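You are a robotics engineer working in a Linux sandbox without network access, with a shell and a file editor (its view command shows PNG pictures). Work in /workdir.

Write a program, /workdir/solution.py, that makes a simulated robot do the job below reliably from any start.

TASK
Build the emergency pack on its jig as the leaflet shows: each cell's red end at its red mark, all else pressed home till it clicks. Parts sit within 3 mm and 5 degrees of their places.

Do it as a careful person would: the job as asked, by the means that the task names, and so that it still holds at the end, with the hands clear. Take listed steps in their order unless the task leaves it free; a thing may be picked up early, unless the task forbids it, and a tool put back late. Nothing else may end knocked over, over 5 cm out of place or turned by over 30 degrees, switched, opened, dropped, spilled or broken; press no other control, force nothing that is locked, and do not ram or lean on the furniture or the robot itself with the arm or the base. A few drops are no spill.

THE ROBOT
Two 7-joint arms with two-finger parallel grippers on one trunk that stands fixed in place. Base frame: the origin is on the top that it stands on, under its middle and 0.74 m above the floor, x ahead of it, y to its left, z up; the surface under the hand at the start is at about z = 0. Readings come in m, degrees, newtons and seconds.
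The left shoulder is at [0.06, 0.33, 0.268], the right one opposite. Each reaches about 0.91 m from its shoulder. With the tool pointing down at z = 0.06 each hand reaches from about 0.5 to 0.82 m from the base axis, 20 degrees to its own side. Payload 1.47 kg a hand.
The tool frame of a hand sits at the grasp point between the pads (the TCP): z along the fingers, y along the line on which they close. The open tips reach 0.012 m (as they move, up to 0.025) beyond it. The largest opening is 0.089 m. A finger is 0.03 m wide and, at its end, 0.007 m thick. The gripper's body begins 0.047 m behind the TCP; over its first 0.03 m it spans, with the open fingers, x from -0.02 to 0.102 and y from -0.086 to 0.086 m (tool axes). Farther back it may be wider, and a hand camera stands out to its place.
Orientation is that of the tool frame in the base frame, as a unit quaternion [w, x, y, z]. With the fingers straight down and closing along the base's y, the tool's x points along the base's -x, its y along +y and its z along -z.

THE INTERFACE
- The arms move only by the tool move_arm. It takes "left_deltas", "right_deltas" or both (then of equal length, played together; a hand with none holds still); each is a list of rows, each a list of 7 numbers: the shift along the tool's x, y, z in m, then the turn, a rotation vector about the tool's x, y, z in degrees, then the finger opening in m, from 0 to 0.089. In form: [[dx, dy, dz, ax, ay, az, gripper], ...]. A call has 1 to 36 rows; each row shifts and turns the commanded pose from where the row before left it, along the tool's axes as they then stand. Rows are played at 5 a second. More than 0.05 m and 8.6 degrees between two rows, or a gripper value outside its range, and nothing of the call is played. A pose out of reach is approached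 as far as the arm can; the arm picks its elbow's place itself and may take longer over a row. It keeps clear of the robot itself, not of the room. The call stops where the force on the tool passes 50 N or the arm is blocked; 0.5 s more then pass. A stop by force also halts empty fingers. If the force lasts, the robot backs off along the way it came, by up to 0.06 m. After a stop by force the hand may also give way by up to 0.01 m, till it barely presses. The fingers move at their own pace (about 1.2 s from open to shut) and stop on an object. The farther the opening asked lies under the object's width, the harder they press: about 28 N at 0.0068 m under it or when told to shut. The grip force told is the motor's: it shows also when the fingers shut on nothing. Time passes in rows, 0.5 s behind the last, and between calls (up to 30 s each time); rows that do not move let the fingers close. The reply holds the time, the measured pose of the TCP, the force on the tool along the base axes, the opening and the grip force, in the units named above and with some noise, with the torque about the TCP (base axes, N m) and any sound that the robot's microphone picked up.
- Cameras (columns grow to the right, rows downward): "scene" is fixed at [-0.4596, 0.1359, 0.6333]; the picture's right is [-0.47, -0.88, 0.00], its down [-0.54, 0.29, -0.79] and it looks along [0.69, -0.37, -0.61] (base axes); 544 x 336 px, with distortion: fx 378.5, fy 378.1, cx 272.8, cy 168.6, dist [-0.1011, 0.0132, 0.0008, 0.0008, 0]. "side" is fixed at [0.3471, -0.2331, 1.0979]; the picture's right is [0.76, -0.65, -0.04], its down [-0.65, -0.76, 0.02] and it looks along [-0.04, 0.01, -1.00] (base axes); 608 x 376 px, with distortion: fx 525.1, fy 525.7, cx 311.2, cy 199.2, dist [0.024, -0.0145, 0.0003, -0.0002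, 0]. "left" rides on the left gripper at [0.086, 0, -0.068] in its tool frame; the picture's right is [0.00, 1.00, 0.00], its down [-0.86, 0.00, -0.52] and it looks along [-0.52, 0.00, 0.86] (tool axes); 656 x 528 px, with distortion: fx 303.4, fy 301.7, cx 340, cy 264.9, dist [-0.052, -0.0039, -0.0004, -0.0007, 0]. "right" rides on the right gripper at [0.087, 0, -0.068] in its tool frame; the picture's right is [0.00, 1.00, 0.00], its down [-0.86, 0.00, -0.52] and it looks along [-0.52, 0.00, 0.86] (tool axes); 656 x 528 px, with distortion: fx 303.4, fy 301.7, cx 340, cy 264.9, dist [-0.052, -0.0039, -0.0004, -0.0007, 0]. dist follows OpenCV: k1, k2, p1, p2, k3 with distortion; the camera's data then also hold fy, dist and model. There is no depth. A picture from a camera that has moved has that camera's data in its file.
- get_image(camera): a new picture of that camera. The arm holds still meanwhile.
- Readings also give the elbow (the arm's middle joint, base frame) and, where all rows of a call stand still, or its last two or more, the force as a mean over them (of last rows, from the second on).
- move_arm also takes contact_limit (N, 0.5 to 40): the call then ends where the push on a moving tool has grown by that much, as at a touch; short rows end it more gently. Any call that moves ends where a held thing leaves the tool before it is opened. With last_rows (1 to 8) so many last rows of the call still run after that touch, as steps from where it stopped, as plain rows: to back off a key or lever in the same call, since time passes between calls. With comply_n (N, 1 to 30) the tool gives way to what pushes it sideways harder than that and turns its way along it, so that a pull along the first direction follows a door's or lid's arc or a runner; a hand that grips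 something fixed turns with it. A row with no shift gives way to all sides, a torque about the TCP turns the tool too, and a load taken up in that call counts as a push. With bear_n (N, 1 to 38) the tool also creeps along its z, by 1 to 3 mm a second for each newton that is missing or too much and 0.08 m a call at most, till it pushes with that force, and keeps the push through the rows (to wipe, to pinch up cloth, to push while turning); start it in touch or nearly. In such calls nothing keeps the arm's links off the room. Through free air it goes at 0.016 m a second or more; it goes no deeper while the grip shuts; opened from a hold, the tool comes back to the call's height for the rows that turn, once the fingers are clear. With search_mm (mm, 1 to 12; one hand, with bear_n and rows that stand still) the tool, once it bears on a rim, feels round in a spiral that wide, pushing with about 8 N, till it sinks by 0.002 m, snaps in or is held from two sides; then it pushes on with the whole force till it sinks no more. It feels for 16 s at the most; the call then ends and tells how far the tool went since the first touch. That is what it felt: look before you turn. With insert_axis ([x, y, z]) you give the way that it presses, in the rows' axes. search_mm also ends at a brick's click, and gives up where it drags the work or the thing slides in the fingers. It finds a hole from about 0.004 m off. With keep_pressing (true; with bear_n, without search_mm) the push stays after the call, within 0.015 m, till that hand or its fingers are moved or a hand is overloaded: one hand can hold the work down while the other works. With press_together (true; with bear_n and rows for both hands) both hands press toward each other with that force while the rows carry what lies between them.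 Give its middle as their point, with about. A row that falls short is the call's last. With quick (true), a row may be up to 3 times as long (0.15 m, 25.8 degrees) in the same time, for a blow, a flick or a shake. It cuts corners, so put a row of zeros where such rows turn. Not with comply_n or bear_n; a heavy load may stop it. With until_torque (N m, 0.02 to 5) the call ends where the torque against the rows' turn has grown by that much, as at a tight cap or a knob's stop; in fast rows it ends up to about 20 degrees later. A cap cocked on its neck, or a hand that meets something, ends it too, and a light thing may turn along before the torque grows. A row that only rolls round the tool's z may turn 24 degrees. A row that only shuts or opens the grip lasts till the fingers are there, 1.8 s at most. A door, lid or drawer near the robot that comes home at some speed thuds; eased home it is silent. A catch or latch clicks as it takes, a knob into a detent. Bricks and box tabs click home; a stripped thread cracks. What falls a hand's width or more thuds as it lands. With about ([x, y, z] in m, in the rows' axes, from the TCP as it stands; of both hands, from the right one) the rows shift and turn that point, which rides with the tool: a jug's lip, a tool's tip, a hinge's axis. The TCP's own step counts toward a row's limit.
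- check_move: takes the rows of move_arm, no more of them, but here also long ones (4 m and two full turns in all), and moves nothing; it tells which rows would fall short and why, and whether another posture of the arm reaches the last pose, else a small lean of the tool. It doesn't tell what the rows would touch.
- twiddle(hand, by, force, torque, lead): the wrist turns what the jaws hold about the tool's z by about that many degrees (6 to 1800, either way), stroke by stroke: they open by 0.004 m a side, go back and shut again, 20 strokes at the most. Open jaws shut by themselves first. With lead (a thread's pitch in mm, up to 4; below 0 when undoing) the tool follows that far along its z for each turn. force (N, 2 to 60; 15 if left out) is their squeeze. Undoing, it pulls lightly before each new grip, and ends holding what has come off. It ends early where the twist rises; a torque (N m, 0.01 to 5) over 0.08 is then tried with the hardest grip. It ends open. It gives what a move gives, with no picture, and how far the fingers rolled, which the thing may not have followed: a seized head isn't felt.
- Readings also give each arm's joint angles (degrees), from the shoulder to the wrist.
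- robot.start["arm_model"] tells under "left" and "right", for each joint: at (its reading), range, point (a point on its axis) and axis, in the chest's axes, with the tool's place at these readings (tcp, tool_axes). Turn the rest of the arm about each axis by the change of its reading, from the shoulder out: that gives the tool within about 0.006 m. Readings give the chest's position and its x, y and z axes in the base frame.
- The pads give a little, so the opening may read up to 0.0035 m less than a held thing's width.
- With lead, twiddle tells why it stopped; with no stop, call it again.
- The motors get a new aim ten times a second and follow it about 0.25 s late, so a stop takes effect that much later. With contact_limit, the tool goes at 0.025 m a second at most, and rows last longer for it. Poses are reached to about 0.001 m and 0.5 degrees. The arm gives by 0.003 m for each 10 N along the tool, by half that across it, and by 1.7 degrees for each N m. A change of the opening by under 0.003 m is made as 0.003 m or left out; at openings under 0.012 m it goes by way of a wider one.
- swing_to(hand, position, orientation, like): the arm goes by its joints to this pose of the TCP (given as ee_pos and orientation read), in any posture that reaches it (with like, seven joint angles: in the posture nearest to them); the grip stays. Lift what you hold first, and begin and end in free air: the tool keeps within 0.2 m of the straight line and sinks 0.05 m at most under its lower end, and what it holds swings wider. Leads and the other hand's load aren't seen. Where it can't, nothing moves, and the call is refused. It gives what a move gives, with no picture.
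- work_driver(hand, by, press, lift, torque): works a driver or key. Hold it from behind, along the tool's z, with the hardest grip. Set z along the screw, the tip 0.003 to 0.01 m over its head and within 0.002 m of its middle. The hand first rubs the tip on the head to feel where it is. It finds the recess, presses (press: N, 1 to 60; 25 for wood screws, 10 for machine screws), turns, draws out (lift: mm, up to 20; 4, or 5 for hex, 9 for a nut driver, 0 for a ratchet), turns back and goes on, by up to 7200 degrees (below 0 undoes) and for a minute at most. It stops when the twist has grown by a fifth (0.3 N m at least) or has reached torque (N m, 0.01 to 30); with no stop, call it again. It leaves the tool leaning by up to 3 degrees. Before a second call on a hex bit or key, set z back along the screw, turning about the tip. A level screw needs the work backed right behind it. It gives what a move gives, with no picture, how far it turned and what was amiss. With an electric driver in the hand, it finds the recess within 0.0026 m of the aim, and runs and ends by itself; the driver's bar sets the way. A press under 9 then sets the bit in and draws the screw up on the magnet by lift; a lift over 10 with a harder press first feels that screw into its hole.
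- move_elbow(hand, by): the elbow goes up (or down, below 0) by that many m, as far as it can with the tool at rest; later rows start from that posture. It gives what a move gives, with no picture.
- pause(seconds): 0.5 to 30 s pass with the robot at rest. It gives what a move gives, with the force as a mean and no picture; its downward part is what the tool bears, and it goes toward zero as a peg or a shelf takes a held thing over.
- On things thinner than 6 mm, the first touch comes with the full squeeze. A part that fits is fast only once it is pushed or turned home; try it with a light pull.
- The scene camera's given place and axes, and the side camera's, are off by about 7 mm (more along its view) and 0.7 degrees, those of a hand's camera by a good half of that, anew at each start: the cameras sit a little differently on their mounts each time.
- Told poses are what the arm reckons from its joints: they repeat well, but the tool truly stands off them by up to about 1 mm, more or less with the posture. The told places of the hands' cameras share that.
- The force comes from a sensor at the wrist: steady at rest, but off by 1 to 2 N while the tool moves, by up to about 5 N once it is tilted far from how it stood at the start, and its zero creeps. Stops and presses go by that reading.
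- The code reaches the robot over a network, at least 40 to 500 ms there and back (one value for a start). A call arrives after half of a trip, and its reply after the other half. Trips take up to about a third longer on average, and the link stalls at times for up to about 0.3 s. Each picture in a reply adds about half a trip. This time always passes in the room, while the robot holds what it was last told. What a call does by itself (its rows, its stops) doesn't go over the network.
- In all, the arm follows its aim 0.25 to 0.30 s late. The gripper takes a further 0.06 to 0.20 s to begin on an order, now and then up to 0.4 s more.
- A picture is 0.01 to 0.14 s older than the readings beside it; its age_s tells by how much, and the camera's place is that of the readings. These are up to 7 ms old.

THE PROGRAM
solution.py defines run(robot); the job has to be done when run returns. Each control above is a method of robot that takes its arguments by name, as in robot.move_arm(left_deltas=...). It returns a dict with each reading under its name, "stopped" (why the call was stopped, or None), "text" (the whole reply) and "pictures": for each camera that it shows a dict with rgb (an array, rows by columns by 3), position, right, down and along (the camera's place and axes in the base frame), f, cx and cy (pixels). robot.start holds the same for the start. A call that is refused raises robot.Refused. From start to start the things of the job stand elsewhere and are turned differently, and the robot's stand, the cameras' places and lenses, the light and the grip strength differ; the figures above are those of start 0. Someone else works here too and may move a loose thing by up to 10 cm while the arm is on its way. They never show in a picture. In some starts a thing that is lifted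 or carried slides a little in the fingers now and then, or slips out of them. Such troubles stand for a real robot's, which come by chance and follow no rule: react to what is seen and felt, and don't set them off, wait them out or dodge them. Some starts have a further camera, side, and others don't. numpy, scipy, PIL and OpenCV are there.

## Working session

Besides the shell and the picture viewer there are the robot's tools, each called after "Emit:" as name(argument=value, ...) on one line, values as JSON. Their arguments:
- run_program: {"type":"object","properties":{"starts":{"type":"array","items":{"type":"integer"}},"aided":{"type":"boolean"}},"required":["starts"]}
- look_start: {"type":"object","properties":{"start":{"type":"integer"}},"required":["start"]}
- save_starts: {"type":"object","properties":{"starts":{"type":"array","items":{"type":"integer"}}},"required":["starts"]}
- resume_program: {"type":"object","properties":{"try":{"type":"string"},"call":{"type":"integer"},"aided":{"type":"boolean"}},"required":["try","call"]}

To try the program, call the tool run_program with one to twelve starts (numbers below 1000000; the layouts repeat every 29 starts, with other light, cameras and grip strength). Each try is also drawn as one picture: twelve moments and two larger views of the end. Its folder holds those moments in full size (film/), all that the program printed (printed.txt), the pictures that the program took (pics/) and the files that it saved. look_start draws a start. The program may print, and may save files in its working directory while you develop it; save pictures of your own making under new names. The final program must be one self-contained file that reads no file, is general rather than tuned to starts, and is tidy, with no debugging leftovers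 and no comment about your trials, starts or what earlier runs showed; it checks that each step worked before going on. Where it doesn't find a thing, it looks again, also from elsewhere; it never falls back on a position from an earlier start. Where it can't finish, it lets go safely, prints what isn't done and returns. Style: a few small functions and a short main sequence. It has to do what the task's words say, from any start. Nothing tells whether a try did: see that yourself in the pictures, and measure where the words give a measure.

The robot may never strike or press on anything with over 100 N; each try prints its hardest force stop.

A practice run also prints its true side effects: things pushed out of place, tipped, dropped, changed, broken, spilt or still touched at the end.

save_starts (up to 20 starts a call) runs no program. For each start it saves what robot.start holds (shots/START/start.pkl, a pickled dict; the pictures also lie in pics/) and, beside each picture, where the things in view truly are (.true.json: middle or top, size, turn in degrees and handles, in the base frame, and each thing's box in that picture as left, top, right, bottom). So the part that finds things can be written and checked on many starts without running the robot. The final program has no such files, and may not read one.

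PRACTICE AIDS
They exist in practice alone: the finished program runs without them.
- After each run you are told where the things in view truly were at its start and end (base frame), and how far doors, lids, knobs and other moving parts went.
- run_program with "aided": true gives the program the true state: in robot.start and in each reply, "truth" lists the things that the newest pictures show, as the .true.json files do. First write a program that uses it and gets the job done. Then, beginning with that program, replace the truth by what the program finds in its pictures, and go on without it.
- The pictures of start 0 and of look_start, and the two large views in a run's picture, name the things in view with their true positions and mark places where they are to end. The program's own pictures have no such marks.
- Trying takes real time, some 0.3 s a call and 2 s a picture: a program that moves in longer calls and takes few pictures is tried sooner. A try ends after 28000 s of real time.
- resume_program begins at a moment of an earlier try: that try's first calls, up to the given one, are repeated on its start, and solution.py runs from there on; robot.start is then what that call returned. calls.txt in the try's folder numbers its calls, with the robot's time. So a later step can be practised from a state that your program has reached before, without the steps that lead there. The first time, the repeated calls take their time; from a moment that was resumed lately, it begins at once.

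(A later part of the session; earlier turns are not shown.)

```bash
cd /workdir; cat src/d_arm.py src/e_bench.py
```

```text
# ---------------------------------------------------------------- the arms

OPEN = .089


class Arm:
    """One arm with its gripper and camera. While it holds a thing, held is that thing's pose in the tool frame."""

    def __init__(self, robot, name, bench):
        self.robot, self.name, self.bench = robot, name, bench
        self.chain = Chain(robot.start['arm_model'][name], np.array(robot.start['chest position']))
        self.opening, self.rest, self.correction, self.clicked = OPEN, None, np.eye(4), False
        self.load = self.held = self.holding = None
        self.read(robot.start)
        self.aim = self.pose
        self.mount = inverse(self.pose) @ Picture(robot.start['pictures'][name]).told

    def read(self, reply):
        w, x, y, z = reply[self.name + '_orientation']
        self.pose = shift(*reply[self.name + '_ee_pos'])
        self.pose[:3, :3] = Rotation.from_quat([x, y, z, w]).as_matrix()
        self.q = np.radians(reply[self.name + '_joint angles'])
        self.force, self.width = np.array(reply[self.name + '_ft_force']), reply[self.name + '_opening']
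        self.clicked |= any(sound in str(reply.get('heard')) for sound in ('snap', 'click'))
        return reply

    def check_load(self):
        if self.load and self.width < self.holding - 4 * MM:
            thing, self.load = self.load, None
            thing.pose = shift(*(self.pose @ self.held)[:2, 3]) @ thing.kind.rests[0]
            self.bench.loose.append(thing)
            raise Trouble(f'the {thing.kind.name} slipped out of the fingers')

    def above(self, tool):
        return self.pose[2, 3] - tool[2, 3]

    @property
    def other(self):
        return next(arm for arm in self.bench.arms if arm is not self)

    @property
    def parked(self):
        return abs(self.q - self.rest).max() < .3

    def picture(self):
        picture = Picture(self.robot.get_image(camera=self.name)['pictures'][self.name], self.correction)
        self.pose = picture.told @ inverse(self.mount)
        self.bench.dress(picture, self)
        log_picture(self, picture)  #dev
        return picture

    def balls(self, q, opening, points=np.zeros((0, 3))):
        """The hand, with further points in its frame, and the links as balls in the base frame, for each posture."""
        T, places, _ = self.chain.forward(q)
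        hand = np.r_[hand_balls(opening), np.c_[points, np.zeros(len(points))]]
        centres = hand[:, :3] @ T[:, :3, :3].transpose(0, 2, 1) + T[:, None, :3, 3]
        hand = np.concatenate([centres, np.broadcast_to(hand[:, 3:], centres.shape[:2] + (1,))], 2)
        return hand, arm_balls(places)

    def blocks(self, q):
        """The arm in a posture as obstacles."""
        balls = np.concatenate(self.balls(q, self.opening), 1)[0]
        return [block(shift(*ball[:3]), (0, 0, 0), ball[3] + .01) for ball in balls if ball[3] > .014]

    def room(self, q, blocks, opening, points=np.zeros((0, 3))):
        """The clearance of postures from the obstacles and from the arm's own upper part."""
        hand, links = self.balls(q, opening, points)
        own = np.linalg.norm(hand[:, :, None, :3] - links[:, None, :3, :3], axis=3) - hand[:, :, 3:] - .055
        return np.minimum(own.min((1, 2)), clearance(np.concatenate([hand, links[:, 2:]], 1), blocks))

    def costs(self, poses, opening, things, lift=0., margin=0.):
        """Postures this high over tool poses, and how awkward each pose is: infinitely, if it cannot be taken.

        After failures the costs are shuffled a little, so that the next attempt goes another way.
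        """
        q, ok = self.chain.solve(poses)
        cost = np.full(len(q), np.inf)
        if ok.any():
            fixed = self.room(q[ok], self.bench.fixed + self.other.blocks(self.other.rest), opening)
            near = self.room(q[ok], [TOP] + [thing.block() for thing in things], opening)
            tight = np.maximum(0, 1 - fixed / .04) + .3 * np.maximum(0, 1 - near / .006)
            cost[ok] = np.where((fixed > .008) & (near > margin), self.chain.strain(q[ok]) + tight, np.inf)
        ok = np.flatnonzero(cost < np.inf)
        if lift and len(ok):
            q[ok], reached = self.chain.solve(raised(np.asarray(poses)[ok], lift), q[ok])
            cost[ok[~reached]] = np.inf
        luck = np.random.default_rng(self.bench.failures).random(len(q)) * min(self.bench.failures, 3) / 2
        return q, cost + luck + .3 * self.parked

    def stations(self, ends):
        """Lists of postures by way of which a swing may go, the plainest first."""
        yield []
        poses = self.chain.forward(ends)[0]
        lifted = ends
        for rise in (.04, .1, .2):
            q, ok = self.chain.solve([raised(T, np.clip(rise + .1 - T[2, 3], 0, rise)) for T in poses], ends)
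            q = np.where(ok[:, None], q, lifted)
            lifted = q if rise < .2 else lifted
            yield from ([q[0]], [q[1]], [q[0], q[1]])
        random = np.random.default_rng(0)
        for spread in np.linspace(0, 1, 60):
            shoulder, elbow = np.radians([-15, 125]) + spread * random.uniform(-.6, .6, 2)
            q = ends * [1, 0, 0, 0, 0, 0, 1] + [0, shoulder, 0, elbow, 0, np.pi - elbow - shoulder, 0]
            q[:, 0] = np.clip(ends[:, 0] + ends[:, 2] + spread * random.uniform(-.7, .7, 2), -3, 3)
            middle = q[0] + random.uniform(.2, .8) * (q[1] - q[0])
            wind = [np.r_[middle[:6], end[6]] for end in ends]
            for via in ([q[0]], [q[1]], [middle], [q[0], q[1]], wind, [q[0], *wind, q[1]]):
                yield from (via, [lifted[0], *via, lifted[1]])

    def route(self, goal):
        """Postures that lead to the goal posture through free air, or None."""
        blocks = [CLUTTER, *self.bench.fixed, *self.other.blocks(self.other.q), *[t.block() for t in self.bench.things]]
        points = moved(self.held, self.load.kind.shape.frame(count=7)) if self.load else np.zeros((0, 3))
        ends = np.array([self.q, goal])
        least = self.room(ends, blocks, self.opening, points) - .003

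        @functools.cache
        def free(a, b):
            q = a + np.linspace(0, 1, int(abs(np.subtract(b, a)).max() / .07) + 2)[:, None] * np.subtract(b, a)
            wanted = np.minimum(.025, (least + .015 * abs(q[:, None] - ends).max(2)).min(1))
            return (self.room(q, blocks, self.opening, points) > wanted).all()

        for via in self.stations(ends):
            path = [tuple(q) for q in (self.q, *via, goal)]
            if all(free(a, b) for a, b in zip(path, path[1:])):
                return np.array(path[1:])
        return None

    def swing(self, goal):
        """Goes by the joints to a posture, once the other arm is out of the way."""
        if goal is not self.rest:
            self.other.park()
        path = self.route(goal)
        if path is None:
            raise Trouble(f'the {self.name} arm has no free way')
        for station in path:
            for q in np.linspace(self.q, station, int(abs(station - self.q)[0] / 1.1) + 2)[1:]:
                if abs(q - self.q).max() > .002:
                    self.swing_once(q)

    def swing_once(self, q):
        T = self.chain.forward(q)[0][0]
        x, y, z, w = Rotation.from_matrix(T[:3, :3]).as_quat().tolist()
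        try:
            reply = self.read(self.robot.swing_to(hand=self.name, position=T[:3, 3].tolist(), orientation=[w, x, y, z],
                                                  like=np.degrees(q).tolist()))
        except self.robot.Refused as refusal:
            log('REFUSED', refusal, np.degrees(self.q), np.degrees(q))  #dev
            if abs(q - self.q).max() < .25:
                raise Trouble(f'the {self.name} arm was refused: {refusal}')
            self.swing_once((self.q + q) / 2)
            return self.swing_once(q)
        self.aim = self.pose if reply['stopped'] else T
        log_swing(self, q, reply)  #dev
        self.check_load()
        if reply['stopped']:
            raise Trouble(f'the {self.name} arm was stopped: {reply["stopped"]}')

    def park(self):
        if not self.parked:
            self.swing(self.rest)

    def play(self, rows, **options):
        reply = self.read(self.robot.move_arm(**{self.name + '_deltas': rows}, **options))
        for row in rows:
            self.aim = self.aim @ shift(*row[:3]) @ turn(*row[3:6])
        log_move(self, rows, options, reply)  #dev
        if reply['stopped'] or 'bear_n' in options:
            self.aim = self.pose
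        self.check_load()
        return reply

    def line(self, goal, step=.015, **options):
        """Goes straight to a pose, in rows of about this length."""
        far, angle = gap(self.aim, goal)
        count = min(36, int(max(far / step, angle / 4)) + 1)
        twist = rotation_vector(inverse(self.aim) @ goal) / count
        way = (goal[:3, 3] - self.aim[:3, 3]) / count
        return self.play([[*((self.aim @ turn(*twist * i))[:3, :3].T @ way).tolist(), *twist.tolist(), self.opening]
                          for i in range(count)], **options)

    def rise(self, height, **options):
        return self.line(raised(self.aim, height), **options)

    def stay(self, rows=1, **options):
        return self.play([[0, 0, 0, 0, 0, 0, self.opening]] * rows, **options)

    def bear(self, force, rows=8, **options):
        """Presses straight down with a force, giving way sideways."""
        axis = -self.pose[2, :3]
        return self.play([[*(axis * .05 * MM).tolist(), 0, 0, 0, self.opening]] * rows, bear_n=force, comply_n=2,
                         insert_axis=axis.tolist(), **options)

    def grip(self, opening):
        if opening != self.opening:
            self.opening = float(opening)
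            self.stay()


# ---------------------------------------------------------------- the bench

BENCH = np.array([.64, .43])  # half sizes; the jig is in the middle, partitions stand beyond its +x and +y
SQUARE = .01


def viewpoints(target, distance, pitches):
    """Tool poses all round a target that have it in the free middle of the hand camera's picture."""
    aim = np.array([.0865, 0, -.068]) + distance * np.array([-.36, 0, .93])
    return np.array([shift(*target) @ down(yaw, pitch) @ shift(*-aim) for yaw in range(0, 360, 20) for pitch in pitches])


class Bench:
    """What is known of the bench: the jig, the leaflet, the parts, and which squares have been seen, and seen bare."""

    def __init__(self, robot):
        self.robot, self.arms = robot, [Arm(robot, name, self) for name in ('left', 'right')]
        self.stand = stand_blocks([arm.chain.foot for arm in self.arms])
        self.jig = self.leaflet = None
        self.loose, self.seated, self.failures = [], [], 0
        self.grid = np.stack(np.meshgrid(*[np.arange(SQUARE / 2 - half, half, SQUARE) for half in BENCH], [0]), -1)[:, :, 0]
        self.seen, self.bare = np.zeros((2, *self.grid.shape[:2]), bool)

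    @property
    def things(self):
        return [self.jig, *self.seated, *self.loose]

    @property
    def wanted(self):
        return [kind for kind in KINDS if any(kind is step.kind for step in STEPS[len(self.seated):])]

    def parent(self, step):
        return next(thing for thing in (self.jig, *self.seated) if thing.kind is step.parent)

    @property
    def squares(self):
        return moved(self.jig.pose, self.grid)

    @property
    def tall(self):
        """What stands up from the bench: the robot's stand and the leaflet with its prop."""
        if self.leaflet is None:
            return self.stand
        sheet, foot = self.leaflet.pose, self.leaflet.pose @ inverse(LEAN)
        return self.stand + [block(sheet @ shift(0, .163, -.035), (.21, .163, .035), .008),
                             block(foot @ shift(0, .165, .09), (.21, .03, .09), .008)]

    @property
    def fixed(self):
        return self.tall + [block(self.jig.pose @ shift(x=BENCH[0] + 1), (1, 5, 5), .02),
                            block(self.jig.pose @ shift(y=BENCH[1] + 1), (5, 1, 5), .02)]

    def dress(self, picture, taker=None):
        """Tells a picture what is in view, and hides the robot, the leaflet and the room in it."""
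        if taker:
            tool = inverse(taker.mount @ taker.correction)
            picture.riders = {Thing(hand_kind(round(taker.width / MM)), taker.pose): tool}
            if taker.load:
                picture.riders[taker.load] = tool @ taker.held
        picture.scene = [self.leaflet, self.jig, *self.seated] if self.leaflet else []
        blocks = [*self.tall]
        for arm in self.arms:
            links = arm.balls(arm.q, arm.opening)[1][0]
            blocks += [block(shift(*b[:3]), (0, 0, 0), b[3]) for b in links] if arm is taker else arm.blocks(arm.q)

        def covered(rays):
            mask = blocked(picture.eye, rays, blocks) | (rays[:, 2] > -.1)
            for thing, local in picture.riders.items():
                mask |= thing.kind.shape.hit(local, rays @ picture.camera[:3, :3])[1] >= 0
            if self.leaflet:
                ground = picture.eye - rays * picture.eye[2] / np.minimum(rays[:, 2:], -.1)
                mask |= (abs(moved(inverse(self.jig.pose), ground)[:, :2]) > BENCH - .01).any(1)
            return mask

        picture.hide(covered)

    def find_jig(self):
        """Finds the jig, and the leaflet behind it, which tells the jig's ends apart."""
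        shots = self.robot.start['pictures']
        for attempt in range(5):
            pictures = [Picture(data) for data in shots.values()]
            for name, picture in zip(shots, pictures):
                self.dress(picture, next((arm for arm in self.arms if arm.name == name), None))
            jigs = [jig for picture in pictures for jig in candidates(picture, JIG, []) if jig.score > .6]
            if jigs:
                self.jig = max(jigs, key=lambda jig: jig.score - .2 * jig.distance)
                if self.find_leaflet(pictures):
                    return
            for arm in self.arms:
                arm.line(raised(arm.pose, .02) @ turn(z=-35 * np.sign(arm.q[6]) * arm.chain.sense), contact_limit=8)
            shots = {name: self.robot.get_image(camera=name)['pictures'][name] for name in shots}
        raise Trouble('the jig and the leaflet were not found')

    def find_leaflet(self, pictures):
        sheet = np.random.default_rng(0).uniform((-.26, -.05, 0), (.26, .376, 0), (400, 3))
        on_it = np.where((abs(sheet - LEAFLET.shape.middle) < LEAFLET.shape.size / 2)[:, :2].all(1), 1, -1)
        paper = np.zeros(len(COLOURS))
        paper[[CODE['grey'], CODE['bench'], CODE['wall']]] = .5, -1, -1

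        def rate(poses):
            points = (poses @ LEAN)[:, None, :3, 3] + sheet @ (poses @ LEAN)[:, :3, :3].transpose(0, 2, 1)
            return sum(paper[picture.colour_at(picture.project(points))] @ on_it for picture in pictures) / len(sheet)

        behind = planar(*np.meshgrid(np.arange(-.2, .21, .03), np.arange(.05, .28, .025), (-8, 0, 8)))
        sides = [self.jig.pose, self.jig.pose @ turn(z=180)]
        (pose, score), side = max(((climb(rate, side @ behind, .02, 5), side) for side in sides), key=lambda s: s[0][1])
        log('leaflet', score, [float(round(climb(rate, side @ behind, .02)[1], 2)) for side in sides])  #dev
        if score > .3:
            leaflet = Thing(LEAFLET, pose @ LEAN)
            leaflet.pose = settle(leaflet, pictures, (8, 5), (5, 5, 0, 0, 0, 2))[0]
            self.jig.pose, self.leaflet = side, leaflet
        return self.leaflet is not None

    def make_room(self):
        """Folds each arm into a posture, turned away from the work, in which it waits."""
        for arm in self.arms:
            q = np.tile(np.radians([0, -22, 0, 108, 0, 94, 0]), (67, 1))
            q[:, 0] = np.radians(np.arange(-165, 166, 5))
            hands = arm.chain.forward(q)[0][:, :2, 3]
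            work, mate = (np.linalg.norm(hands - spot, axis=1) for spot in (self.jig.pose[:2, 3], arm.other.chain.foot))
            free = arm.room(q, self.fixed, OPEN) > .035
            sector = np.cumsum(~free)
            free &= sector == sector[np.argmin(work + ~free)]
            worth = np.minimum(work, .55) + np.minimum(mate, .8) - .05 * abs(q[:, 0] - q[work.argmin(), 0])
            arm.rest = q[np.argmax(worth + 9 * free)]
        with contextlib.suppress(Trouble):
            self.arms[1].park()
        for arm in self.arms:
            arm.park()

    def look(self, target, distance, arms=None, pitches=(25, 0, -20), wish=lambda sights: 0):
        """Takes a hand camera to where it sees the target; wish is the cost of each direction from the target."""
        poses = np.concatenate([viewpoints(target, distance * farther, pitches) for farther in (1, 1.35)])
        sights = poses[:, :3, :3] @ self.arms[0].mount[:3, 3] + poses[:, :3, 3] - target
        lines = target + sights[:, None] * np.linspace(.1, 1, 10)[:, None]
        hidden = clearance(np.concatenate([lines, 0 * lines[..., :1]], 2), self.tall) < 0
        lengths = np.linalg.norm(sights, axis=1)
        options = []
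        for arm in arms or self.arms:
            q, cost = arm.costs(poses, OPEN, self.things, margin=.01)
            cost += wish(sights / lengths[:, None]) + 3 * (lengths / distance - 1) + 9 * hidden
            cost += .12 * abs(q - arm.q).max(1)
            options += [(c, arm, posture) for c, posture in zip(cost, q) if c < 9]
        for _, arm, posture in sorted(options, key=lambda option: option[0])[:4]:
            arm.other.park()
            if arm.route(posture) is not None:
                arm.grip(OPEN)
                arm.swing(posture)
                return arm, arm.picture()
        raise Trouble('no camera can get a view of the place')

    def calibrate(self):
        """Finds how the hand cameras sit on their mounts, and the jig's exact place, from views all round the jig."""
        views = []
        for index, arm in enumerate(self.arms):
            for along, way, pitch in ((-.09, 90, -10), (.09, 90, 20), (.03, 180, 0), (0, 270, 20), (-.03, 0, 10)):
                side = self.jig.pose[:3, :3] @ turn(z=way)[:3, 0]
                with contextlib.suppress(Trouble):
                    views.append((index, self.look(moved(self.jig.pose, (along, 0, 0)), .23, [arm], (pitch, 0, 35),
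                                                   lambda sights: 2 - 4 * sights @ side)[1]))
        pictures = [picture for _, picture in views]
        self.jig.pose = settle(self.jig, pictures, (40, 30, 20), (20, 20, 0, 0, 0, 4))[0]

        def sights(x):
            return [inverse(picture.told @ nudge(x[6 + 6 * index:])) @ self.jig.pose @ nudge(x) for index, picture in views]

        x, support = adjust([(picture, self.jig) for picture in pictures], sights,
                            (5, 5, 0, 0, 0, 2, *2 * (4, 4, 4, .5, .5, .5)), (16, 10, 5, 3, 2))
        log('calibrated', x, support)  #dev
        if support < .4:
            raise Trouble('the cameras could not be checked against the jig')
        self.jig.pose = self.jig.pose @ nudge(x)
        for index, picture in views:
            self.arms[index].correction = nudge(x[6 + 6 * index:])
            picture.camera = picture.told @ self.arms[index].correction
        pose, support = settle(self.leaflet, pictures, (30, 20, 10, 4), (15, 15, 0, 0, 0, 4))
        log('leaflet', inverse(self.leaflet.pose @ inverse(LEAN)) @ pose[:, 3] * 1e3, support)  #dev
        if support > .25:
            self.leaflet.pose = pose
        for picture in pictures:
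            self.update(picture)

    def update(self, picture):
        """Takes in the loose parts that a picture shows, and forgets those that it shows to be gone."""
        squares = self.squares
        colours = picture.colour_at(picture.project(squares))
        near = np.linalg.norm(squares - picture.eye, axis=2) < .5
        self.seen |= near & (colours != CODE['hidden'])
        self.bare |= near & (colours == CODE['bench'])
        for thing in list(self.loose):
            colours = picture.colour_at(picture.project(moved(thing.pose, thing.kind.shape.skin[0])))
            if np.mean(colours == CODE['bench']) > .7 and np.linalg.norm(thing.middle - picture.eye) < .4:
                self.loose.remove(thing)
        for thing in detect(picture, self.wanted, [self.jig, *self.seated]):
            rivals = [other for other in self.loose if overlap(thing, other)]
            if all(thing.merit > other.merit for other in rivals):
                self.loose = [other for other in self.loose if other not in rivals] + [thing]
        log_things(self)  #dev

    def explore(self, near):
        """Looks at a stretch of the bench near a point that has not been seen yet, if there is one."""
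        squares = self.squares
        feet = np.min([np.linalg.norm(squares[..., :2] - arm.chain.foot, axis=2) for arm in self.arms], 0)
        under = clearance(np.c_[squares.reshape(-1, 3), np.zeros(feet.size)][:, None], self.tall).reshape(feet.shape)
        unseen = ~self.seen & (feet < .9) & (under > .015) & (abs(self.grid[..., :2]) < BENCH - .02).all(2)
        worth = cv2.blur(unseen.astype(float), (21, 21)) * unseen
        if worth.max() < .02:
            return False
        target = squares[np.unravel_index(np.argmax(worth * np.exp(-np.linalg.norm(squares - near, axis=2) / .15)), feet.shape)]
        self.seen |= np.linalg.norm(squares - target, axis=2) < .04
        with contextlib.suppress(Trouble):
            self.update(self.look(target, .3, pitches=(10, -5, -20))[1])
        return True

    def openness(self, spots, points, thing):
        """How far the points, taken to each of the spots, stay from anything but bare bench and this thing."""
        squares = self.squares
        balls = np.c_[squares.reshape(-1, 3), np.zeros(self.bare.size)][:, None]
        free = self.bare | (np.linalg.norm(squares - thing.middle, axis=2) < .02)
        free &= clearance(balls, [t.block() for t in self.things if t is not thing]).reshape(free.shape) > .006
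        distance = (cv2.distanceTransform(np.pad(free, 1).astype(np.uint8), cv2.DIST_L2, 5) - .5) * SQUARE
        local = inverse(self.jig.pose) @ spots
        places = points @ local[:, :2, :3].transpose(0, 2, 1) + local[:, None, :2, 3]
        return sample(distance, (places + BENCH) / SQUARE + .5).min(1)

    def suspects(self, kind):
        """The loose things that may be of a kind, the likeliest first; small ones are easily mistaken from afar."""
        return sorted((thing for thing in self.loose if thing.kind is kind or kind.small and thing.kind.small
                       and not thing.sure and FAMILY[thing.kind.mark] == FAMILY[kind.mark]),
                      key=lambda thing: -thing.score - (thing.kind is kind) - thing.sure)

    def survey(self):
        """Looks over the bench until there is something for each step."""
        for _ in range(10):
            alikes = [(kind.small and FAMILY[kind.mark]) or kind.name for kind, _, _ in STEPS]
            found = [(t.kind.small and FAMILY[t.kind.mark]) or t.kind.name for t in self.loose if t.score > .65]
            if all(found.count(key) >= alikes.count(key) for key in alikes) or not self.explore(self.jig.middle):
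                return

    def close_look(self, thing):
        """A picture of a thing from near by; of a small one aslant, so that its sides show."""
        return self.look(thing.middle, .09 + .4 * thing.kind.shape.size.max(), pitches=(25, 5, -20),
                         wish=lambda sights: thing.kind.small * 5 * np.maximum(0, sights[:, 2] - .7))[1]

    def examine(self, thing):
        """Looks closely at a thing until it is clear what it is and how it lies; None if it is not there."""
        picture = self.close_look(thing)
        self.loose.remove(thing)
        self.update(picture)
        near = [other for other in self.suspects(thing.kind) if np.linalg.norm(other.middle - thing.middle) < .02]
        if not near:
            return None
        thing, pictures = near[0], [picture]
        if thing.kind.small:
            kinds = [kind for kind in self.wanted if kind.small and FAMILY[kind.mark] == FAMILY[thing.kind.mark]]
            while True:
                best, second, *_ = guesses = identify(kinds, pictures, thing.middle)
                log_guesses(guesses)  #dev
                if best.score > second.score + .15 or len(pictures) == 3:
                    break
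                pictures.append(self.look(best.middle, .1, wish=lambda sights: 3 - 4 * np.max(
                    [-sights @ guess.pose[:3, 2] for guess in (best, second)], 0))[1])
            thing.kind, thing.pose = best.kind, best.pose
        thing.sure = True
        return thing

    def find(self, kind):
        """A loose part of a kind, freshly examined."""
        last, rounds = self.jig.middle, 0
        for _ in range(8):
            suspects = self.suspects(kind)
            if suspects:
                last, thing = suspects[0].middle, self.examine(suspects[0])
                if thing and thing.kind is kind:
                    return thing
            elif not rounds or not self.explore(last):
                if rounds == 2:
                    break
                self.seen[:], rounds = False, rounds + 1
        raise Trouble(f'no {kind.name} was found')
```

```bash
cd /workdir; cat src/f_plan.py src/g_work.py
```

```text
# ---------------------------------------------------------------- planning how to take and put a part

LIFT = .036
SLACK = .012  # how much wider than a part the fingers are opened
TIP_FROM, TIP_TO = 15, -64  # the pitch of the hand in taking a part that lies on its side, and in standing it up

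Plan = collections.namedtuple('Plan', 'cost arm pose grasp width goal')


def pinch(point, yaw, pitch, floor, width, back=0.):
    """The tool with its fingertips over a point, or back from it toward the camera, their lowest corner at floor."""
    tips = shift(point[0], point[1], floor + .0143 * abs(np.sin(np.radians(pitch)))) @ turn(z=yaw) @ shift(x=-back)
    return tips @ down(0, pitch) @ shift(z=-tip_reach(width))


def span(thing, yaw):
    """How wide a thing is for fingers whose camera faces along yaw."""
    return np.ptp(moved(turn(z=-yaw) @ thing.pose, thing.kind.shape.corners)[:, 1])


def best_grasps(bench, thing, tools, width, extra=0., twins=(np.eye(4),)):
    """For each arm that can take a thing with one of these tool poses, given for each of its twins, the best way."""
    others = [other for other in bench.things if other is not thing]
    for arm in bench.arms:
        cost = arm.costs(tools, width + SLACK, others, LIFT)[1] + (extra(arm) if callable(extra) else extra)
        if cost.min() < np.inf:
            pose = thing.pose @ twins[cost.argmin() * len(twins) // len(tools)]
            yield Plan(cost.min(), arm, pose, inverse(pose) @ tools[cost.argmin()], width, None)


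def seating_plans(bench, thing, seat):
    """Ways to take an upright thing so that the same hold brings it into its seat."""
    kind, pitches = thing.kind, np.array([0, 0, -12, -12, 12, 12])
    grasps = np.array([pinch(kind.hold, kind.facing + 180 * (i % 2), pitch, kind.hold[2], kind.width)
                       for i, pitch in enumerate(pitches)])

    def at_seat(arm):
        cost = arm.costs(seat @ grasps, kind.width + SLACK, [], LIFT)[1] + abs(pitches) / 8
        return np.tile(cost, len(kind.twins))

    tools = np.concatenate([thing.pose @ twin @ grasps for twin in kind.twins])
    return best_grasps(bench, thing, tools, kind.width, at_seat, kind.twins)


def tipping_plans(bench, thing):
    """Ways to take a small thing by the corners of the pads, so that a quarter turn brings its top further up."""
    top = thing.pose[:3, 2]
    for way in [top] if abs(top[2]) < .7 else [side * thing.pose[:3, axis] for axis in (0, 1) for side in (-1, 1)]:
        yaw = heading(-way)
        back = .0165 - span(thing, yaw + 90) / 2
        tools = [pinch(thing.middle, yaw, TIP_FROM, 1.3 * MM, span(thing, yaw), back)]
        yield from best_grasps(bench, thing, tools, span(thing, yaw))


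def moving_plans(bench, thing):
    """Ways to take a thing just to put it elsewhere."""
    kind, pitches = thing.kind, np.array([0, -12, 12, -22, 22, -30, 30, -38])
    level = thing.pose[:3, np.argmin(abs(thing.pose[2, :2]) + (0, -.5))]
    for yaw in heading(level) - 90 + np.arange(0, 360, 90 if kind.small else 180):
        width = span(thing, yaw) if kind.small else kind.width
        point = (*thing.middle[:2], 1.5 * MM) if kind.small else moved(thing.pose, kind.hold)
        tools = [pinch(point, yaw, pitch, point[2], width, -np.clip(.3 * pitch, -8, 8) * MM) for pitch in pitches]
        yield from best_grasps(bench, thing, tools, width, abs(pitches) / 30)


def next_plans(bench, thing, seat):
    return sorted(seating_plans(bench, thing, seat) if thing.upright else tipping_plans(bench, thing),
                  key=lambda plan: plan.cost)


def with_goal(bench, thing, seat, plan, tipping):
    """The plan with a free spot to put the thing on from which the next step works, or None."""
    tool = thing.pose @ plan.grasp
    pitch = TIP_TO - TIP_FROM if tipping else 0
    posed = resting(thing.kind.shape, tool @ turn(y=-pitch) @ inverse(plan.grasp))[0]
    ended = resting(thing.kind.shape, tool @ turn(y=90 * tipping) @ inverse(plan.grasp))[0]
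    others = [other for other in bench.things if other is not thing]
    hand = hand_balls(plan.width + SLACK)
    hand = moved(posed @ plan.grasp, hand[moved(posed @ plan.grasp, hand[:, :3])[:, 2] - hand[:, 3] < .035, :3])
    random, squares = np.random.default_rng(bench.failures), bench.squares.reshape(-1, 3)
    squares = squares[abs(np.linalg.norm(squares[:, :2] - plan.arm.chain.foot, axis=1) - .48) < .24]
    spots = planar(*squares[random.integers(len(squares), size=3000), :2].T, random.uniform(0, 360, 3000))
    room = np.minimum(bench.openness(spots, moved(posed, thing.kind.shape.frame()), thing) - .02,
                      bench.openness(spots, hand, thing) - .012)
    detour = sum(np.linalg.norm(spots[:, :3, 3] - end, axis=1) for end in (thing.middle, bench.jig.middle))
    keep = np.flatnonzero(room > 0)[np.argsort((detour + .4 * random.random(len(spots)))[room > 0])[:150]]
    if not len(keep):
        return None
    cost = plan.arm.costs(spots[keep] @ posed @ plan.grasp, plan.width + SLACK, others, LIFT)[1]
    cost += 1.5 * detour[keep] + np.maximum(0, 1 - room[keep] / .03)
    plans = []
    for i in np.argsort(cost)[:12]:
        if cost[i] < np.inf and not (plans and cost[i] > min(plan.cost for plan in plans) - .5):
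            then = [step.cost for step in next_plans(bench, Thing(thing.kind, spots[keep[i]] @ ended), seat)]
            plans += [plan._replace(cost=cost[i] + c, goal=spots[keep[i]] @ posed) for c in then[:1]]
    return min(plans, key=lambda plan: plan.cost, default=None)


def choose_plan(bench, thing, seat):
    """How to go on with a thing: to its seat (then the goal is None), upright, or to a better place."""
    direct = next_plans(bench, thing, seat)
    options = [(plan, not thing.upright) for plan in direct if plan.cost < 3.5]
    if thing.upright and options:
        return direct[0]
    options += [(plan, False) for plan in sorted(moving_plans(bench, thing), key=lambda plan: plan.cost)[:4]
                if not direct or plan.cost < direct[0].cost - 1 or direct[0].cost < 3.5]
    options += [(plan, True) for plan in direct if not thing.upright and plan.cost >= 3.5]
    for plan, tipping in options:
        plan = with_goal(bench, thing, seat, plan, tipping)
        if plan:
            return plan
    if thing.upright and direct:
        return direct[0]
    bench.explore(bench.jig.middle)
    raise Trouble(f'no way was found to take the {thing.kind.name}')


# ---------------------------------------------------------------- taking and putting

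def hover(arm, tool, height):
    """Swings to this height over a tool pose."""
    q, cost = arm.costs([tool], arm.opening, [], height, -1)
    if cost[0] == np.inf:
        raise Trouble(f'the {arm.name} arm cannot reach the place')
    arm.swing(q[0])


def take(bench, thing, plan):
    """Takes a thing as planned and lifts it."""
    arm, thing.pose = plan.arm, plan.pose
    arm.other.park()
    arm.grip(plan.width + SLACK)
    hover(arm, thing.pose @ plan.grasp, LIFT)
    thing.sure = False
    for _ in range(3):
        before, picture = thing.pose, arm.picture()
        pose, support = settle(thing, [picture], (10, 5, 3, 2), (3, 3, 0, 0, 0, 8 * (len(thing.kind.twins) < 12)))
        log('over', thing.kind.name, np.multiply(gap(before, pose), (1e3, 1)), support, agreement(picture, thing.kind, pose))  #dev
        if support < .4:
            raise Trouble(f'the {thing.kind.name} is no longer where it was seen')
        thing.pose = pose
        arm.line(raised(pose @ plan.grasp, LIFT - .012))
        if gap(before, pose)[0] < 2.5 * MM:
            break
    log_truth(bench, thing)  #dev
    if arm.line(thing.pose @ plan.grasp, .004, contact_limit=6)['stopped']:
        raise Trouble(f'the fingers met something on the way to the {thing.kind.name}')
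    arm.grip(0)
    if not -4.5 * MM < arm.width - plan.width < 2 * MM:
        arm.grip(plan.width + SLACK)
        raise Trouble(f'the fingers did not close on the {thing.kind.name}')
    arm.load, arm.held, arm.holding = thing, inverse(arm.pose) @ thing.pose, arm.width
    bench.loose.remove(thing)
    arm.rise(LIFT)


def release(arm, slack):
    """Lets go of the held thing; returns it with the pose it was left in."""
    thing, arm.load = arm.load, None
    thing.pose = arm.pose @ arm.held
    arm.grip(arm.width + slack)
    return thing


def put(bench, arm, goal):
    """Sets the held thing down on the bench."""
    tool = goal @ inverse(arm.held)
    hover(arm, tool, LIFT)
    if not arm.line(raised(tool, 3 * MM), .004, contact_limit=6)['stopped']:
        arm.line(raised(tool, -2 * MM), .0007, contact_limit=4)
    bench.loose.append(release(arm, .008))
    arm.rise(LIFT)


def clear_hands(bench):
    """Brings the hands up into free air, and puts what they hold back where it was taken."""
    for arm in bench.arms:
        if arm.pose[2, 3] < .09:
            arm.rise(.1 - arm.pose[2, 3], contact_limit=15)
        if arm.load:
            put(bench, arm, arm.load.pose)


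# ---------------------------------------------------------------- seating

def measure_hold(arm, picture):
    """How the held thing sits in the fingers; it may have slid."""
    tool, around, fits = inverse(arm.mount @ arm.correction), shift(z=tip_reach(arm.width) - .006), []

    def held(x):
        return around @ nudge(x) @ inverse(around) @ arm.held

    for sigma, reaches in (((1.5, .5, .3, .3, 1.5, .5), (6, 3, 2)), ((4, .5, 4, .3, 6, .5), (24, 12, 6, 3, 2))):
        x, support = adjust([(picture, arm.load)], lambda x: [tool @ held(x)], sigma, reaches)
        log('hold', x, support)  #dev
        fits.append((support - .2 * len(fits), held(x)))
    support, pose = max(fits, key=lambda fit: fit[0])
    if support < .25:
        raise Trouble(f'the {arm.load.kind.name} is not in the fingers as it should be')
    return pose


def measure_parent(bench, pictures, parent):
    """Where the pictures show the thing that the next part goes on; it has a little play on the jig."""
    things = list({bench.jig: 0, parent: 0})
    views = list(itertools.product(pictures, things))

    def pose(thing, x):
        return bench.jig.pose @ nudge(x) @ inverse(bench.jig.pose) @ thing.pose @ nudge(x[6:] * (thing is not bench.jig))

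    x, support = adjust(views, lambda x: [inverse(picture.camera) @ pose(thing, x) for picture, thing in views],
                        (.7, .7, .6, .15, .15, .3, .5, .5, .1, 0, 0, .3), (6, 3, 2))
    log('parent', x, support)  #dev
    return pose(parent, x)


def line_up(bench, arm, step):
    """Brings the held part just over its seat; returns the pose of the tool with the part home."""
    parent, pictures = bench.parent(step), []
    tool = parent.pose @ step.seat @ inverse(arm.held)
    top = max(moved(thing.pose, thing.kind.shape.corners)[:, 2].max() for thing in (bench.jig, *bench.seated))
    height = top + .012 - (parent.pose @ step.seat)[2, 3]
    hover(arm, tool, height)
    for _ in range(3):
        pictures.append(arm.picture())
        before, arm.held = tool, measure_hold(arm, pictures[-1])
        tool = measure_parent(bench, pictures, parent) @ step.seat @ inverse(arm.held)
        arm.line(raised(tool, height))
        if np.less(gap(before, tool), (2.5 * MM, 2)).all():
            break
    arm.line(raised(tool, step.kind.entry + 2 * MM), .004, contact_limit=5)
    log('aim', (inverse(tool) @ arm.pose)[:3, 3] * 1e3, rotation_vector(inverse(tool) @ arm.pose))  #dev
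    return tool


def press(arm, tool, forces):
    """Presses harder and harder until there is a click, or the tool is past where the part would be home."""
    for force in forces:
        if not arm.clicked and arm.above(tool) > -2 * MM:
            arm.bear(force)
            log('press', force, (inverse(tool) @ arm.pose)[:3, 3] * 1e3, rotation_vector(inverse(tool) @ arm.pose))  #dev


def engage(arm, tool, kind):
    """Goes down with the held part, feeling for its seat if it lands on a rim."""
    arm.line(raised(tool, -2 * MM), .001, contact_limit=3)
    touch = arm.pose
    log('touch', (inverse(tool) @ arm.pose)[:3, 3] * 1e3)  #dev
    arm.picture()  #dev
    press(arm, tool, (10, 17) if kind.clicks else (10,))
    if not arm.clicked and arm.above(touch) > -1.5 * MM and arm.above(tool) > 1.5 * MM:
        arm.bear(2)
        arm.stay(4, bear_n=12, search_mm=4, insert_axis=(-arm.pose[2, :3]).tolist())
        log('search', (inverse(tool) @ arm.pose)[:3, 3] * 1e3, rotation_vector(inverse(tool) @ arm.pose))  #dev
        aside = (arm.pose - tool)[:2, 3]
        arm.line(shift(*aside * max(0, 1 - MM / np.linalg.norm(aside)), arm.above(tool)) @ tool)


def press_on_top(arm, tool, kind):
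    """Presses a part that is only partly home with the shut fingertips, which cannot slip along it."""
    top = raised(tool, kind.shape.high[2] - kind.hold[2] + tip_reach(0) - tip_reach(kind.width))
    arm.line(raised(top, kind.entry + 4 * MM))
    arm.grip(0)
    arm.line(raised(top, -2 * MM), .001, contact_limit=3)
    press(arm, top, (12, 20, 26, 32, 38))
    if not arm.clicked:
        arm.line(raised(arm.aim, -.004), .001, contact_limit=8)
    arm.bear(2)
    arm.rise(LIFT)


def seat_part(bench, arm, step):
    """Puts the held part into its seat and presses it home."""
    kind, arm.clicked = step.kind, False
    tool = line_up(bench, arm, step)
    engage(arm, tool, kind)
    press(arm, tool, (24, 30, 36) if kind.clicks else ())
    arm.bear(18)
    log('home', (inverse(tool) @ arm.pose)[:3, 3] * 1e3, rotation_vector(inverse(tool) @ arm.pose))  #dev
    arm.bear(2)
    if not arm.clicked and arm.above(tool) > (kind.entry - 1.5 * MM if kind.clicks else 2 * MM):
        raise Trouble(f'the {kind.name} did not go into its seat')
    arm.picture()  #dev
    thing = release(arm, .005)
    arm.rise(LIFT)
    if kind.clicks and not arm.clicked:
        press_on_top(arm, tool, kind)
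    thing.pose = bench.parent(step).pose @ step.seat
    bench.seated.append(thing)
    arm.picture()
    log_truth(bench, thing)  #dev


# ---------------------------------------------------------------- the job

def fit_part(bench, step):
    """Finds the part for a step and seats it, standing it up or moving it first where that is needed."""
    bench.failures = 0
    for _ in range(12):
        try:
            clear_hands(bench)
            thing = bench.find(step.kind)
            plan = choose_plan(bench, thing, bench.parent(step).pose @ step.seat)
            log('plan', step.kind.name, plan.arm.name, plan.cost, 'seat' if plan.goal is None else plan.goal[:3, 3])  #dev
            take(bench, thing, plan)
            if plan.goal is None:
                return seat_part(bench, plan.arm, step)
            put(bench, plan.arm, plan.goal)
        except Trouble as trouble:
            print(f'Trying again: {trouble}.')
            bench.failures += 1
            log_failure(bench)  #dev
    raise Trouble(f'the {step.kind.name} could not be fitted')


def prepare(robot):
    bench = Bench(robot)
    bench.find_jig()
    bench.make_room()
    bench.calibrate()
    bench.survey()
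    return bench


def run(robot):
    bench = prepare(robot)
    for step in STEPS[len(bench.seated):]:
        log_state(bench)  #dev
        fit_part(bench, step)
    for arm in bench.arms:
        arm.park()
```

```bash
cd /workdir; cat dev/hooks.py dev/lib.py dev/plantest.py dev/build.py dev/nolog.py
```

```text
# ---------------------------------------------------------------- dev hooks
import pickle, time, base64, zlib, traceback
np.set_printoptions(suppress=True, linewidth=200)
DEV = dict(calls=0, pics=[], states={}, truth=None, t=0., resume=None, stop=99)
ALL = {k.name: k for k in (*KINDS, JIG, LEAFLET)}


def log(*a):
    print(f"[{DEV['calls']}]", *[np.round(v, 2) if isinstance(v, (float, np.ndarray, np.floating)) else v for v in a])


def pack(t):
    return t and (t.kind.name, t.pose.copy(), t.distance, t.score, t.sure)


def unpack(p):
    if p is None:
        return None
    t = Thing(ALL[p[0]], *p[1:4]); t.sure = p[4]
    return t


def dump(bench, grids=True):
    return dict(jig=pack(bench.jig), leaflet=pack(bench.leaflet), loose=[pack(t) for t in bench.loose], seated=[pack(t) for t in bench.seated],
                seen=bench.seen.copy() if grids else None, bare=bench.bare.copy() if grids else None, failures=bench.failures,
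                arms=[dict({k: getattr(a, k) for k in ('opening', 'held', 'rest', 'correction', 'mount', 'q', 'pose', 'aim', 'width', 'chain_data', 'holding', 'clicked')}, load=pack(a.load)) for a in bench.arms])


def restore(robot, s):
    bench = Bench.__new__(Bench)
    bench.robot, bench.arms = robot, []
    for name, d in zip(('left', 'right'), s['arms']):
        a = Arm.__new__(Arm); a.__dict__.update(d); a.robot, a.name, a.bench, a.load = robot, name, bench, unpack(d['load'])
        a.aim = d.get('aim', a.pose); a.holding = d.get('holding', a.width); a.clicked = d.get('clicked', False); a.chain = Chain(*a.chain_data); bench.arms.append(a)
    bench.stand = stand_blocks([arm.chain.foot for arm in bench.arms])
    bench.grid = np.stack(np.meshgrid(*[np.arange(SQUARE / 2 - half, half, SQUARE) for half in BENCH], [0]), -1)[:, :, 0]
    bench.jig, bench.leaflet, bench.failures, bench.seen, bench.bare = unpack(s['jig']), unpack(s['leaflet']), s['failures'], s['seen'], s['bare']
    bench.loose, bench.seated = [unpack(p) for p in s['loose']], [unpack(p) for p in s['seated']]
    return bench


def log_picture(arm, picture):
    DEV['pics'].append(dict(dump(arm.bench, False), call=DEV['calls'], arm=arm.name))


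def log_swing(arm, q, reply):
    if reply['stopped'] or abs(arm.q - q).max() > .3:
        log('SWING', arm.name, np.degrees(arm.q - q), reply["stopped"])


def notes(reply):
    skip = ('time_s', 'left_', 'right_', 'chest', 'truth', 'left joints', 'right joints', 'stops so far')
    return ' | '.join(l for l in reply['text'].split('\n') if l.strip() and not l.startswith(skip)).replace('the force on the tool changed by as much as was asked; the commanded pose now lies on the row\'s line, as far along as the tool got', 'touch')[:420]


def log_move(arm, rows, options, reply):
    extra = notes(reply)
    log('   ', arm.name[0], len(rows), np.sum(rows, 0)[:3] * 1e3, {k: v for k, v in options.items() if k not in ('insert_axis', 'comply_n')} or '', 'z', arm.pose[2, 3] * 1e3, 'e', ((inverse(arm.aim) @ arm.pose)[:3, 3] * 1e3).round(1),
        'F', arm.force, 'w', arm.width * 1e3, reply[arm.name + '_grasp_force'], extra)


def log_things(bench):
    log('things', ' '.join(f"{t.kind.name[:4]}({t.middle[0]*1e3:.0f},{t.middle[1]*1e3:.0f},{t.score:.2f})" for t in bench.loose if not getattr(t, 'told', 0)))
    for t in bench.loose:
        t.told = 1


def log_guesses(guesses):
    log('guess', ' '.join(f"{t.kind.name[:4]}:{t.score:.2f}/{t.pose[2,2]:.0f}/{heading(t.pose[:,2]):.0f}" for t in guesses[:4]))


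def log_truth(bench, thing):
    truth = DEV['truth']
    truth = truth.get('things') if isinstance(truth, dict) else truth
    if truth:
        t = min(truth, key=lambda t: np.linalg.norm(np.subtract(t['centre'], thing.middle)))
        log('truth', t['name'], (np.subtract(t['centre'], thing.middle)) * 1e3, 'yaw', t['yaw'], heading(thing.pose[:, 0]), 'tilt', t.get('tilt'))


def log_failure(bench):
    DEV['fails'] = DEV.get('fails', 0) + 1
    DEV['states'][DEV['calls']] = dump(bench)
    log('FAILURE', DEV['fails'])
    if DEV['fails'] >= DEV.get('maxfail', 99):
        raise SystemExit


def log_state(bench):
    DEV['states'][DEV['calls']] = dump(bench)
    log('STATE', len(bench.seated), STEPS[len(bench.seated)][0].name, 't', DEV['t'], 'cpu', time.process_time())
    if len(bench.seated) >= DEV['stop']:
        raise SystemExit


class Counted:
    def __init__(self, robot):
        self.robot = robot

    def __getattr__(self, name):
        f = getattr(self.robot, name)
        if name in ('start', 'Refused'):
            return f

        def call(**k):
            reply = f(**k)
            DEV['calls'] += 1
            DEV['t'] = reply.get('time_s', DEV['t'])
            DEV['truth'] = reply.get('truth') or DEV['truth']
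            return reply
        return call


_run, _prepare, _arm_init = run, prepare, Arm.__init__


def _init(self, robot, name, bench):
    self.chain_data = robot.start['arm_model'][name], np.array(robot.start['chest position'])
    _arm_init(self, robot, name, bench)


Arm.__init__ = _init


def prepare(robot):
    if DEV['resume']:
        DEV['calls'], s = pickle.loads(zlib.decompress(base64.b64decode(DEV['resume'])))
        DEV['start'] = s
        return restore(robot, s)
    return _prepare(robot)


def run(robot):
    try:
        _run(Counted(robot))
    except SystemExit:
        pass
    except Exception:
        print(traceback.format_exc())
    log('END t', DEV['t'], 'cpu', time.process_time())
    pickle.dump(DEV, open('dev.pkl', 'wb'))
import sys,pickle,time,glob,json,os; sys.path.insert(0,'/workdir/dev'); sys.path.insert(0,'/workdir')
from mont import *
import lay
for f in sorted(glob.glob('/workdir/src/*.py')): exec(compile(open(f).read(),f,'exec'))
def paint(pic): return (PALETTE[pic.classes]).astype(np.uint8)
def draw(im,pic,thing,col=(255,0,255),s=1,off=(0,0)):
    L=inverse(pic.camera)@thing.pose; pts,n,ch=outline(pic,thing,L)
    for p in pic.pixels(moved(L,pts)): cv2.circle(im,tuple(int(v) for v in np.round(((p-off+.5)*s-.5)*16)),12,col,-1,cv2.LINE_AA,4)
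    return im
def zoom(pic,things,s=3,pad=20,gamma=1,around=None):
    px=np.concatenate([pic.project(moved(t.pose,t.kind.shape.frame())) for t in (around or things)])
    lo=np.clip(px.min(0)-pad,0,600).astype(int); hi=np.clip(px.max(0)+pad,10,700).astype(int)
    im=cv2.resize((255*(pic.rgb[lo[1]:hi[1],lo[0]:hi[0]].clip(0,255)/255)**gamma).astype(np.uint8),None,fx=s,fy=s,interpolation=cv2.INTER_CUBIC)
    for t,c in zip(things,[(255,0,255),(0,255,255),(255,255,0)]*9): draw(im,pic,t,c,s,lo)
    return im
exec(open('/workdir/dev/nolog.py').read())
class Fake:
    class Refused(Exception): pass
    def __init__(s,i): s.start=pickle.load(open(f'/workdir/shots/{i}/start.pkl','rb'))
def true_jig(i):
    cells=[t for t in lay.truth(i) if 'cell' in t['name']]
    return shift(*np.mean([t['centre'] for t in cells],0)[:2])@turn(z=cells[0]['yaw'])@shift(-.255,.11)
def true_leaflet(i):
    t=[t for t in lay.truth(i) if 'leaf' in t['name']][0]
    return shift(*t['centre'][:2])@turn(z=t['yaw'])@shift(y=-.0965)
class Sim(Fake):
    """kinematics only"""
    def __init__(s,i): Fake.__init__(s,i); s.state={k:v for k,v in s.start.items() if k!='pictures'}; s.state['stopped']=None; s.n=0
    def put(s,hand,q):
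        T=s.bench.arms[hand=='right'].chain.forward(q)[0][0]; x,y,z,w=Rotation.from_matrix(T[:3,:3]).as_quat()
        s.state.update({hand+'_ee_pos':T[:3,3],hand+'_orientation':[w,x,y,z],hand+'_joint angles':np.degrees(q)}); return s.state
    def swing_to(s,hand,position,orientation,like): s.n+=1; return s.put(hand,np.radians(like))
    def move_arm(s,left_deltas=None,right_deltas=None,**k):
        hand='left' if left_deltas else 'right'; a=s.bench.arms[hand=='right']; T=a.pose
        for r in left_deltas or right_deltas: T=T@shift(*r[:3])@turn(*r[3:6])
        s.state[hand+'_opening']=r[6]
        return s.put(hand,a.chain.solve(T,a.q)[0][0])
def sim_bench(i):
    r=Sim(i); r.bench=B=Bench(r); return B
KEY={'case':CASE,'board':BOARD,'fuse':FUSE,'relay':RELAY,'green lamp':GREEN,'orange':ORANGE,'cord':CORD,'cell':CELL,'lid':LID,'cover':COVER,'lens':LENS,'button':BUTTON}
def kind_of(n): return next((k for s,k in KEY.items() if s in n),None)
def true_bench(i,rng=None):
    B=sim_bench(i); B.jig=Thing(JIG,true_jig(i)); B.leaflet=Thing(LEAFLET,true_leaflet(i)@LEAN); B.make_room()
    for t in lay.truth(i):
        k=kind_of(t['name'])
        if k:
            rest=k.rests[1 if k is FUSE else 2 if k in(GREEN,ORANGE,CORD) else 0]
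            B.loose.append(Thing(k,shift(*t['centre'][:2])@turn(z=t['yaw']+(rng.integers(4)*90 if rng and k.socket else 0))@rest))
    sq=B.squares; balls=np.c_[sq.reshape(-1,3),np.zeros(B.bare.size)][:,None]
    B.bare=(clearance(balls,[t.block() for t in B.things]+B.tall).reshape(B.bare.shape)>.01)&(abs(B.grid[...,0])<.5)&(abs(B.grid[...,1]+.05)<.3); B.seen[:]=True
    return B
_h={}; _src=open('/workdir/dev/hooks.py').read(); exec(_src[:_src.index('def log(')]+_src[_src.index('def pack('):_src.index('def log_picture(')])
class Run:
    def __init__(s,r):
        s.dir=glob.glob(f'/workdir/runs/{int(r):03d}_*')[0]; s.D=pickle.load(open(s.dir+'/dev.pkl','rb'))
        s.files=[f for f in sorted(glob.glob(s.dir+'/pics/*.png')) if not os.path.basename(f).startswith('000')]
        s.files.sort(key=lambda f:int(os.path.basename(f).split('_')[0])); s.files=s.files[-len(s.D['pics']):]
        s.calls=[p['call'] for p in s.D['pics']]
    def data(s,call):
        f=s.files[s.calls.index(call)]; d=json.load(open(f[:-4]+'.json')); d['rgb']=cv2.imread(f)[...,::-1].copy(); return d
    def get(s,call,dress=True):
        st=s.D['pics'][s.calls.index(call)]; B=restore(None,st); arm=B.arms[st['arm']=='right']
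        B.seen,B.bare=np.zeros((2,*B.grid.shape[:2]),bool)
        pic=Picture(s.data(call),arm.correction)
        if dress: B.dress(pic,arm)
        return B,arm,pic
def full(pic,things,s=1):
    im=cv2.resize(pic.rgb.clip(0,255).astype(np.uint8),None,fx=s,fy=s,interpolation=cv2.INTER_CUBIC)
    for t,c in zip(things,[(255,0,255),(0,255,255),(255,255,0)]*9): draw(im,pic,t,c,s)
    return im
import sys
from lib import *
Arm.picture=lambda self:None
def test(i,seed=0,verbose=False):
    B=true_bench(i,np.random.default_rng(seed) if seed else None); out=[]; t0=time.process_time()
    for st in STEPS:
        B.failures=0; seat=B.parent(st).pose@st.seat; s=st.kind.name[:4]+':'
        thing=next((t for t in B.loose if t.kind is st.kind),None)
        if thing is None:
            B.seated.append(Thing(st.kind,seat)); continue
        for n in range(12):
            stage='look'
            try:
                for a in B.arms:
                    if a.load: a.load=None
                B.close_look(thing)
                stage='plan'; plan=choose_plan(B,thing,seat); arm=plan.arm
                stage='take'; arm.other.park(); arm.grip(plan.width+SLACK); thing.pose=plan.pose; hover(arm,thing.pose@plan.grasp,LIFT)
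                arm.opening=0.; arm.load,arm.held,arm.holding=thing,inverse(plan.grasp),0; B.loose.remove(thing)
                try:
                    if plan.goal is None:
                        stage='seat'; top=max(moved(t.pose,t.kind.shape.corners)[:,2].max() for t in (B.jig,*B.seated))
                        hover(arm,seat@plan.grasp,top+.012-seat[2,3]); arm.load=None; thing.pose=seat; B.seated.append(thing); s+=f'S{arm.name[0]}{plan.cost:.0f}'; break
                    stage='put'; hover(arm,plan.goal@plan.grasp,LIFT)
                except Trouble:
                    B.loose.append(thing); raise
                arm.load=None; B.loose.append(thing); g=plan.goal
                tip=abs(g[2,:3]).max()<.99 and thing.kind.small
                if tip:
                    T=g@plan.grasp@turn(y=90+(TIP_TO-TIP_FROM))@inverse(plan.grasp); T=resting(thing.kind.shape,T)[0]
                    thing.pose=shift(*moved(g,thing.kind.shape.middle)[:2])@T
                else: thing.pose=g
                s+=('T' if tip else 'M')+arm.name[0]
            except Trouble as e:
                B.failures+=1; s+=f'[{stage}]'
                if verbose: print(st.kind.name,stage,e,thing.middle.round(3))
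        else:
            s+='FAIL'; B.loose.remove(thing); thing.pose=seat; B.seated.append(thing)
        out.append(s)
    print(i,' '.join(o for o in out if verbose or '[' in o or 'M' in o or o[-1] not in '012'),'swings',B.robot.n,'cpu',round(time.process_time()-t0),flush=True)
if __name__=='__main__':
    for i in sys.argv[2:]: test(int(i),int(sys.argv[1]))
"""build.py [final] [resume=RUN:CALL] [stop=N] [extra=file]"""
import sys,glob,pickle,zlib,base64,re
opts=dict((a.split('=')+[''])[:2] for a in sys.argv[1:])
s=''.join(open(f).read() for f in sorted(glob.glob('/workdir/src/*.py'))).rstrip()+'\n'
if 'final' in opts:
    s=''.join(l for l in s.splitlines(True) if not l.rstrip().endswith('#dev'))
else:
    if 'extra' in opts: s+='\n\n'+open(opts['extra']).read()
    s+=open('/workdir/dev/hooks.py').read()
    if 'resume' in opts:
        r,c=opts['resume'].split(':'); D=pickle.load(open(glob.glob(f'/workdir/runs/{r}*/dev.pkl')[0],'rb'))
        c=int(c)
        if c not in D['states']:
            g=D['states'][max(k for k in D['states'] if k<=c)] if any(k<=c for k in D['states']) else D['start']
            D['states'][c]=dict([p for p in D['pics'] if p['call']==c][0],seen=g['seen'],bare=g['bare'])
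        s+=f"\nDEV['resume'] = {base64.b64encode(zlib.compress(pickle.dumps((int(c),D['states'][int(c)]))))!r}\n"
    if 'maxfail' in opts: s+=f"DEV['maxfail'] = {opts['maxfail']}\n"
    if 'stop' in opts: s+=f"DEV['stop'] = {opts['stop']}\n"
compile(s,'solution.py','exec')
open('/workdir/solution.py','w').write(s); print(len(s.splitlines()),'lines')
def log(*a): print(*[np.round(v,2) if isinstance(v,(float,np.ndarray)) else v for v in a])
def log_picture(*a): pass
def log_swing(*a): pass
def log_move(*a): pass
def log_things(*a): pass
def log_guesses(*a): pass
def log_truth(*a): pass
def log_state(*a): pass
def log_failure(*a): pass
```

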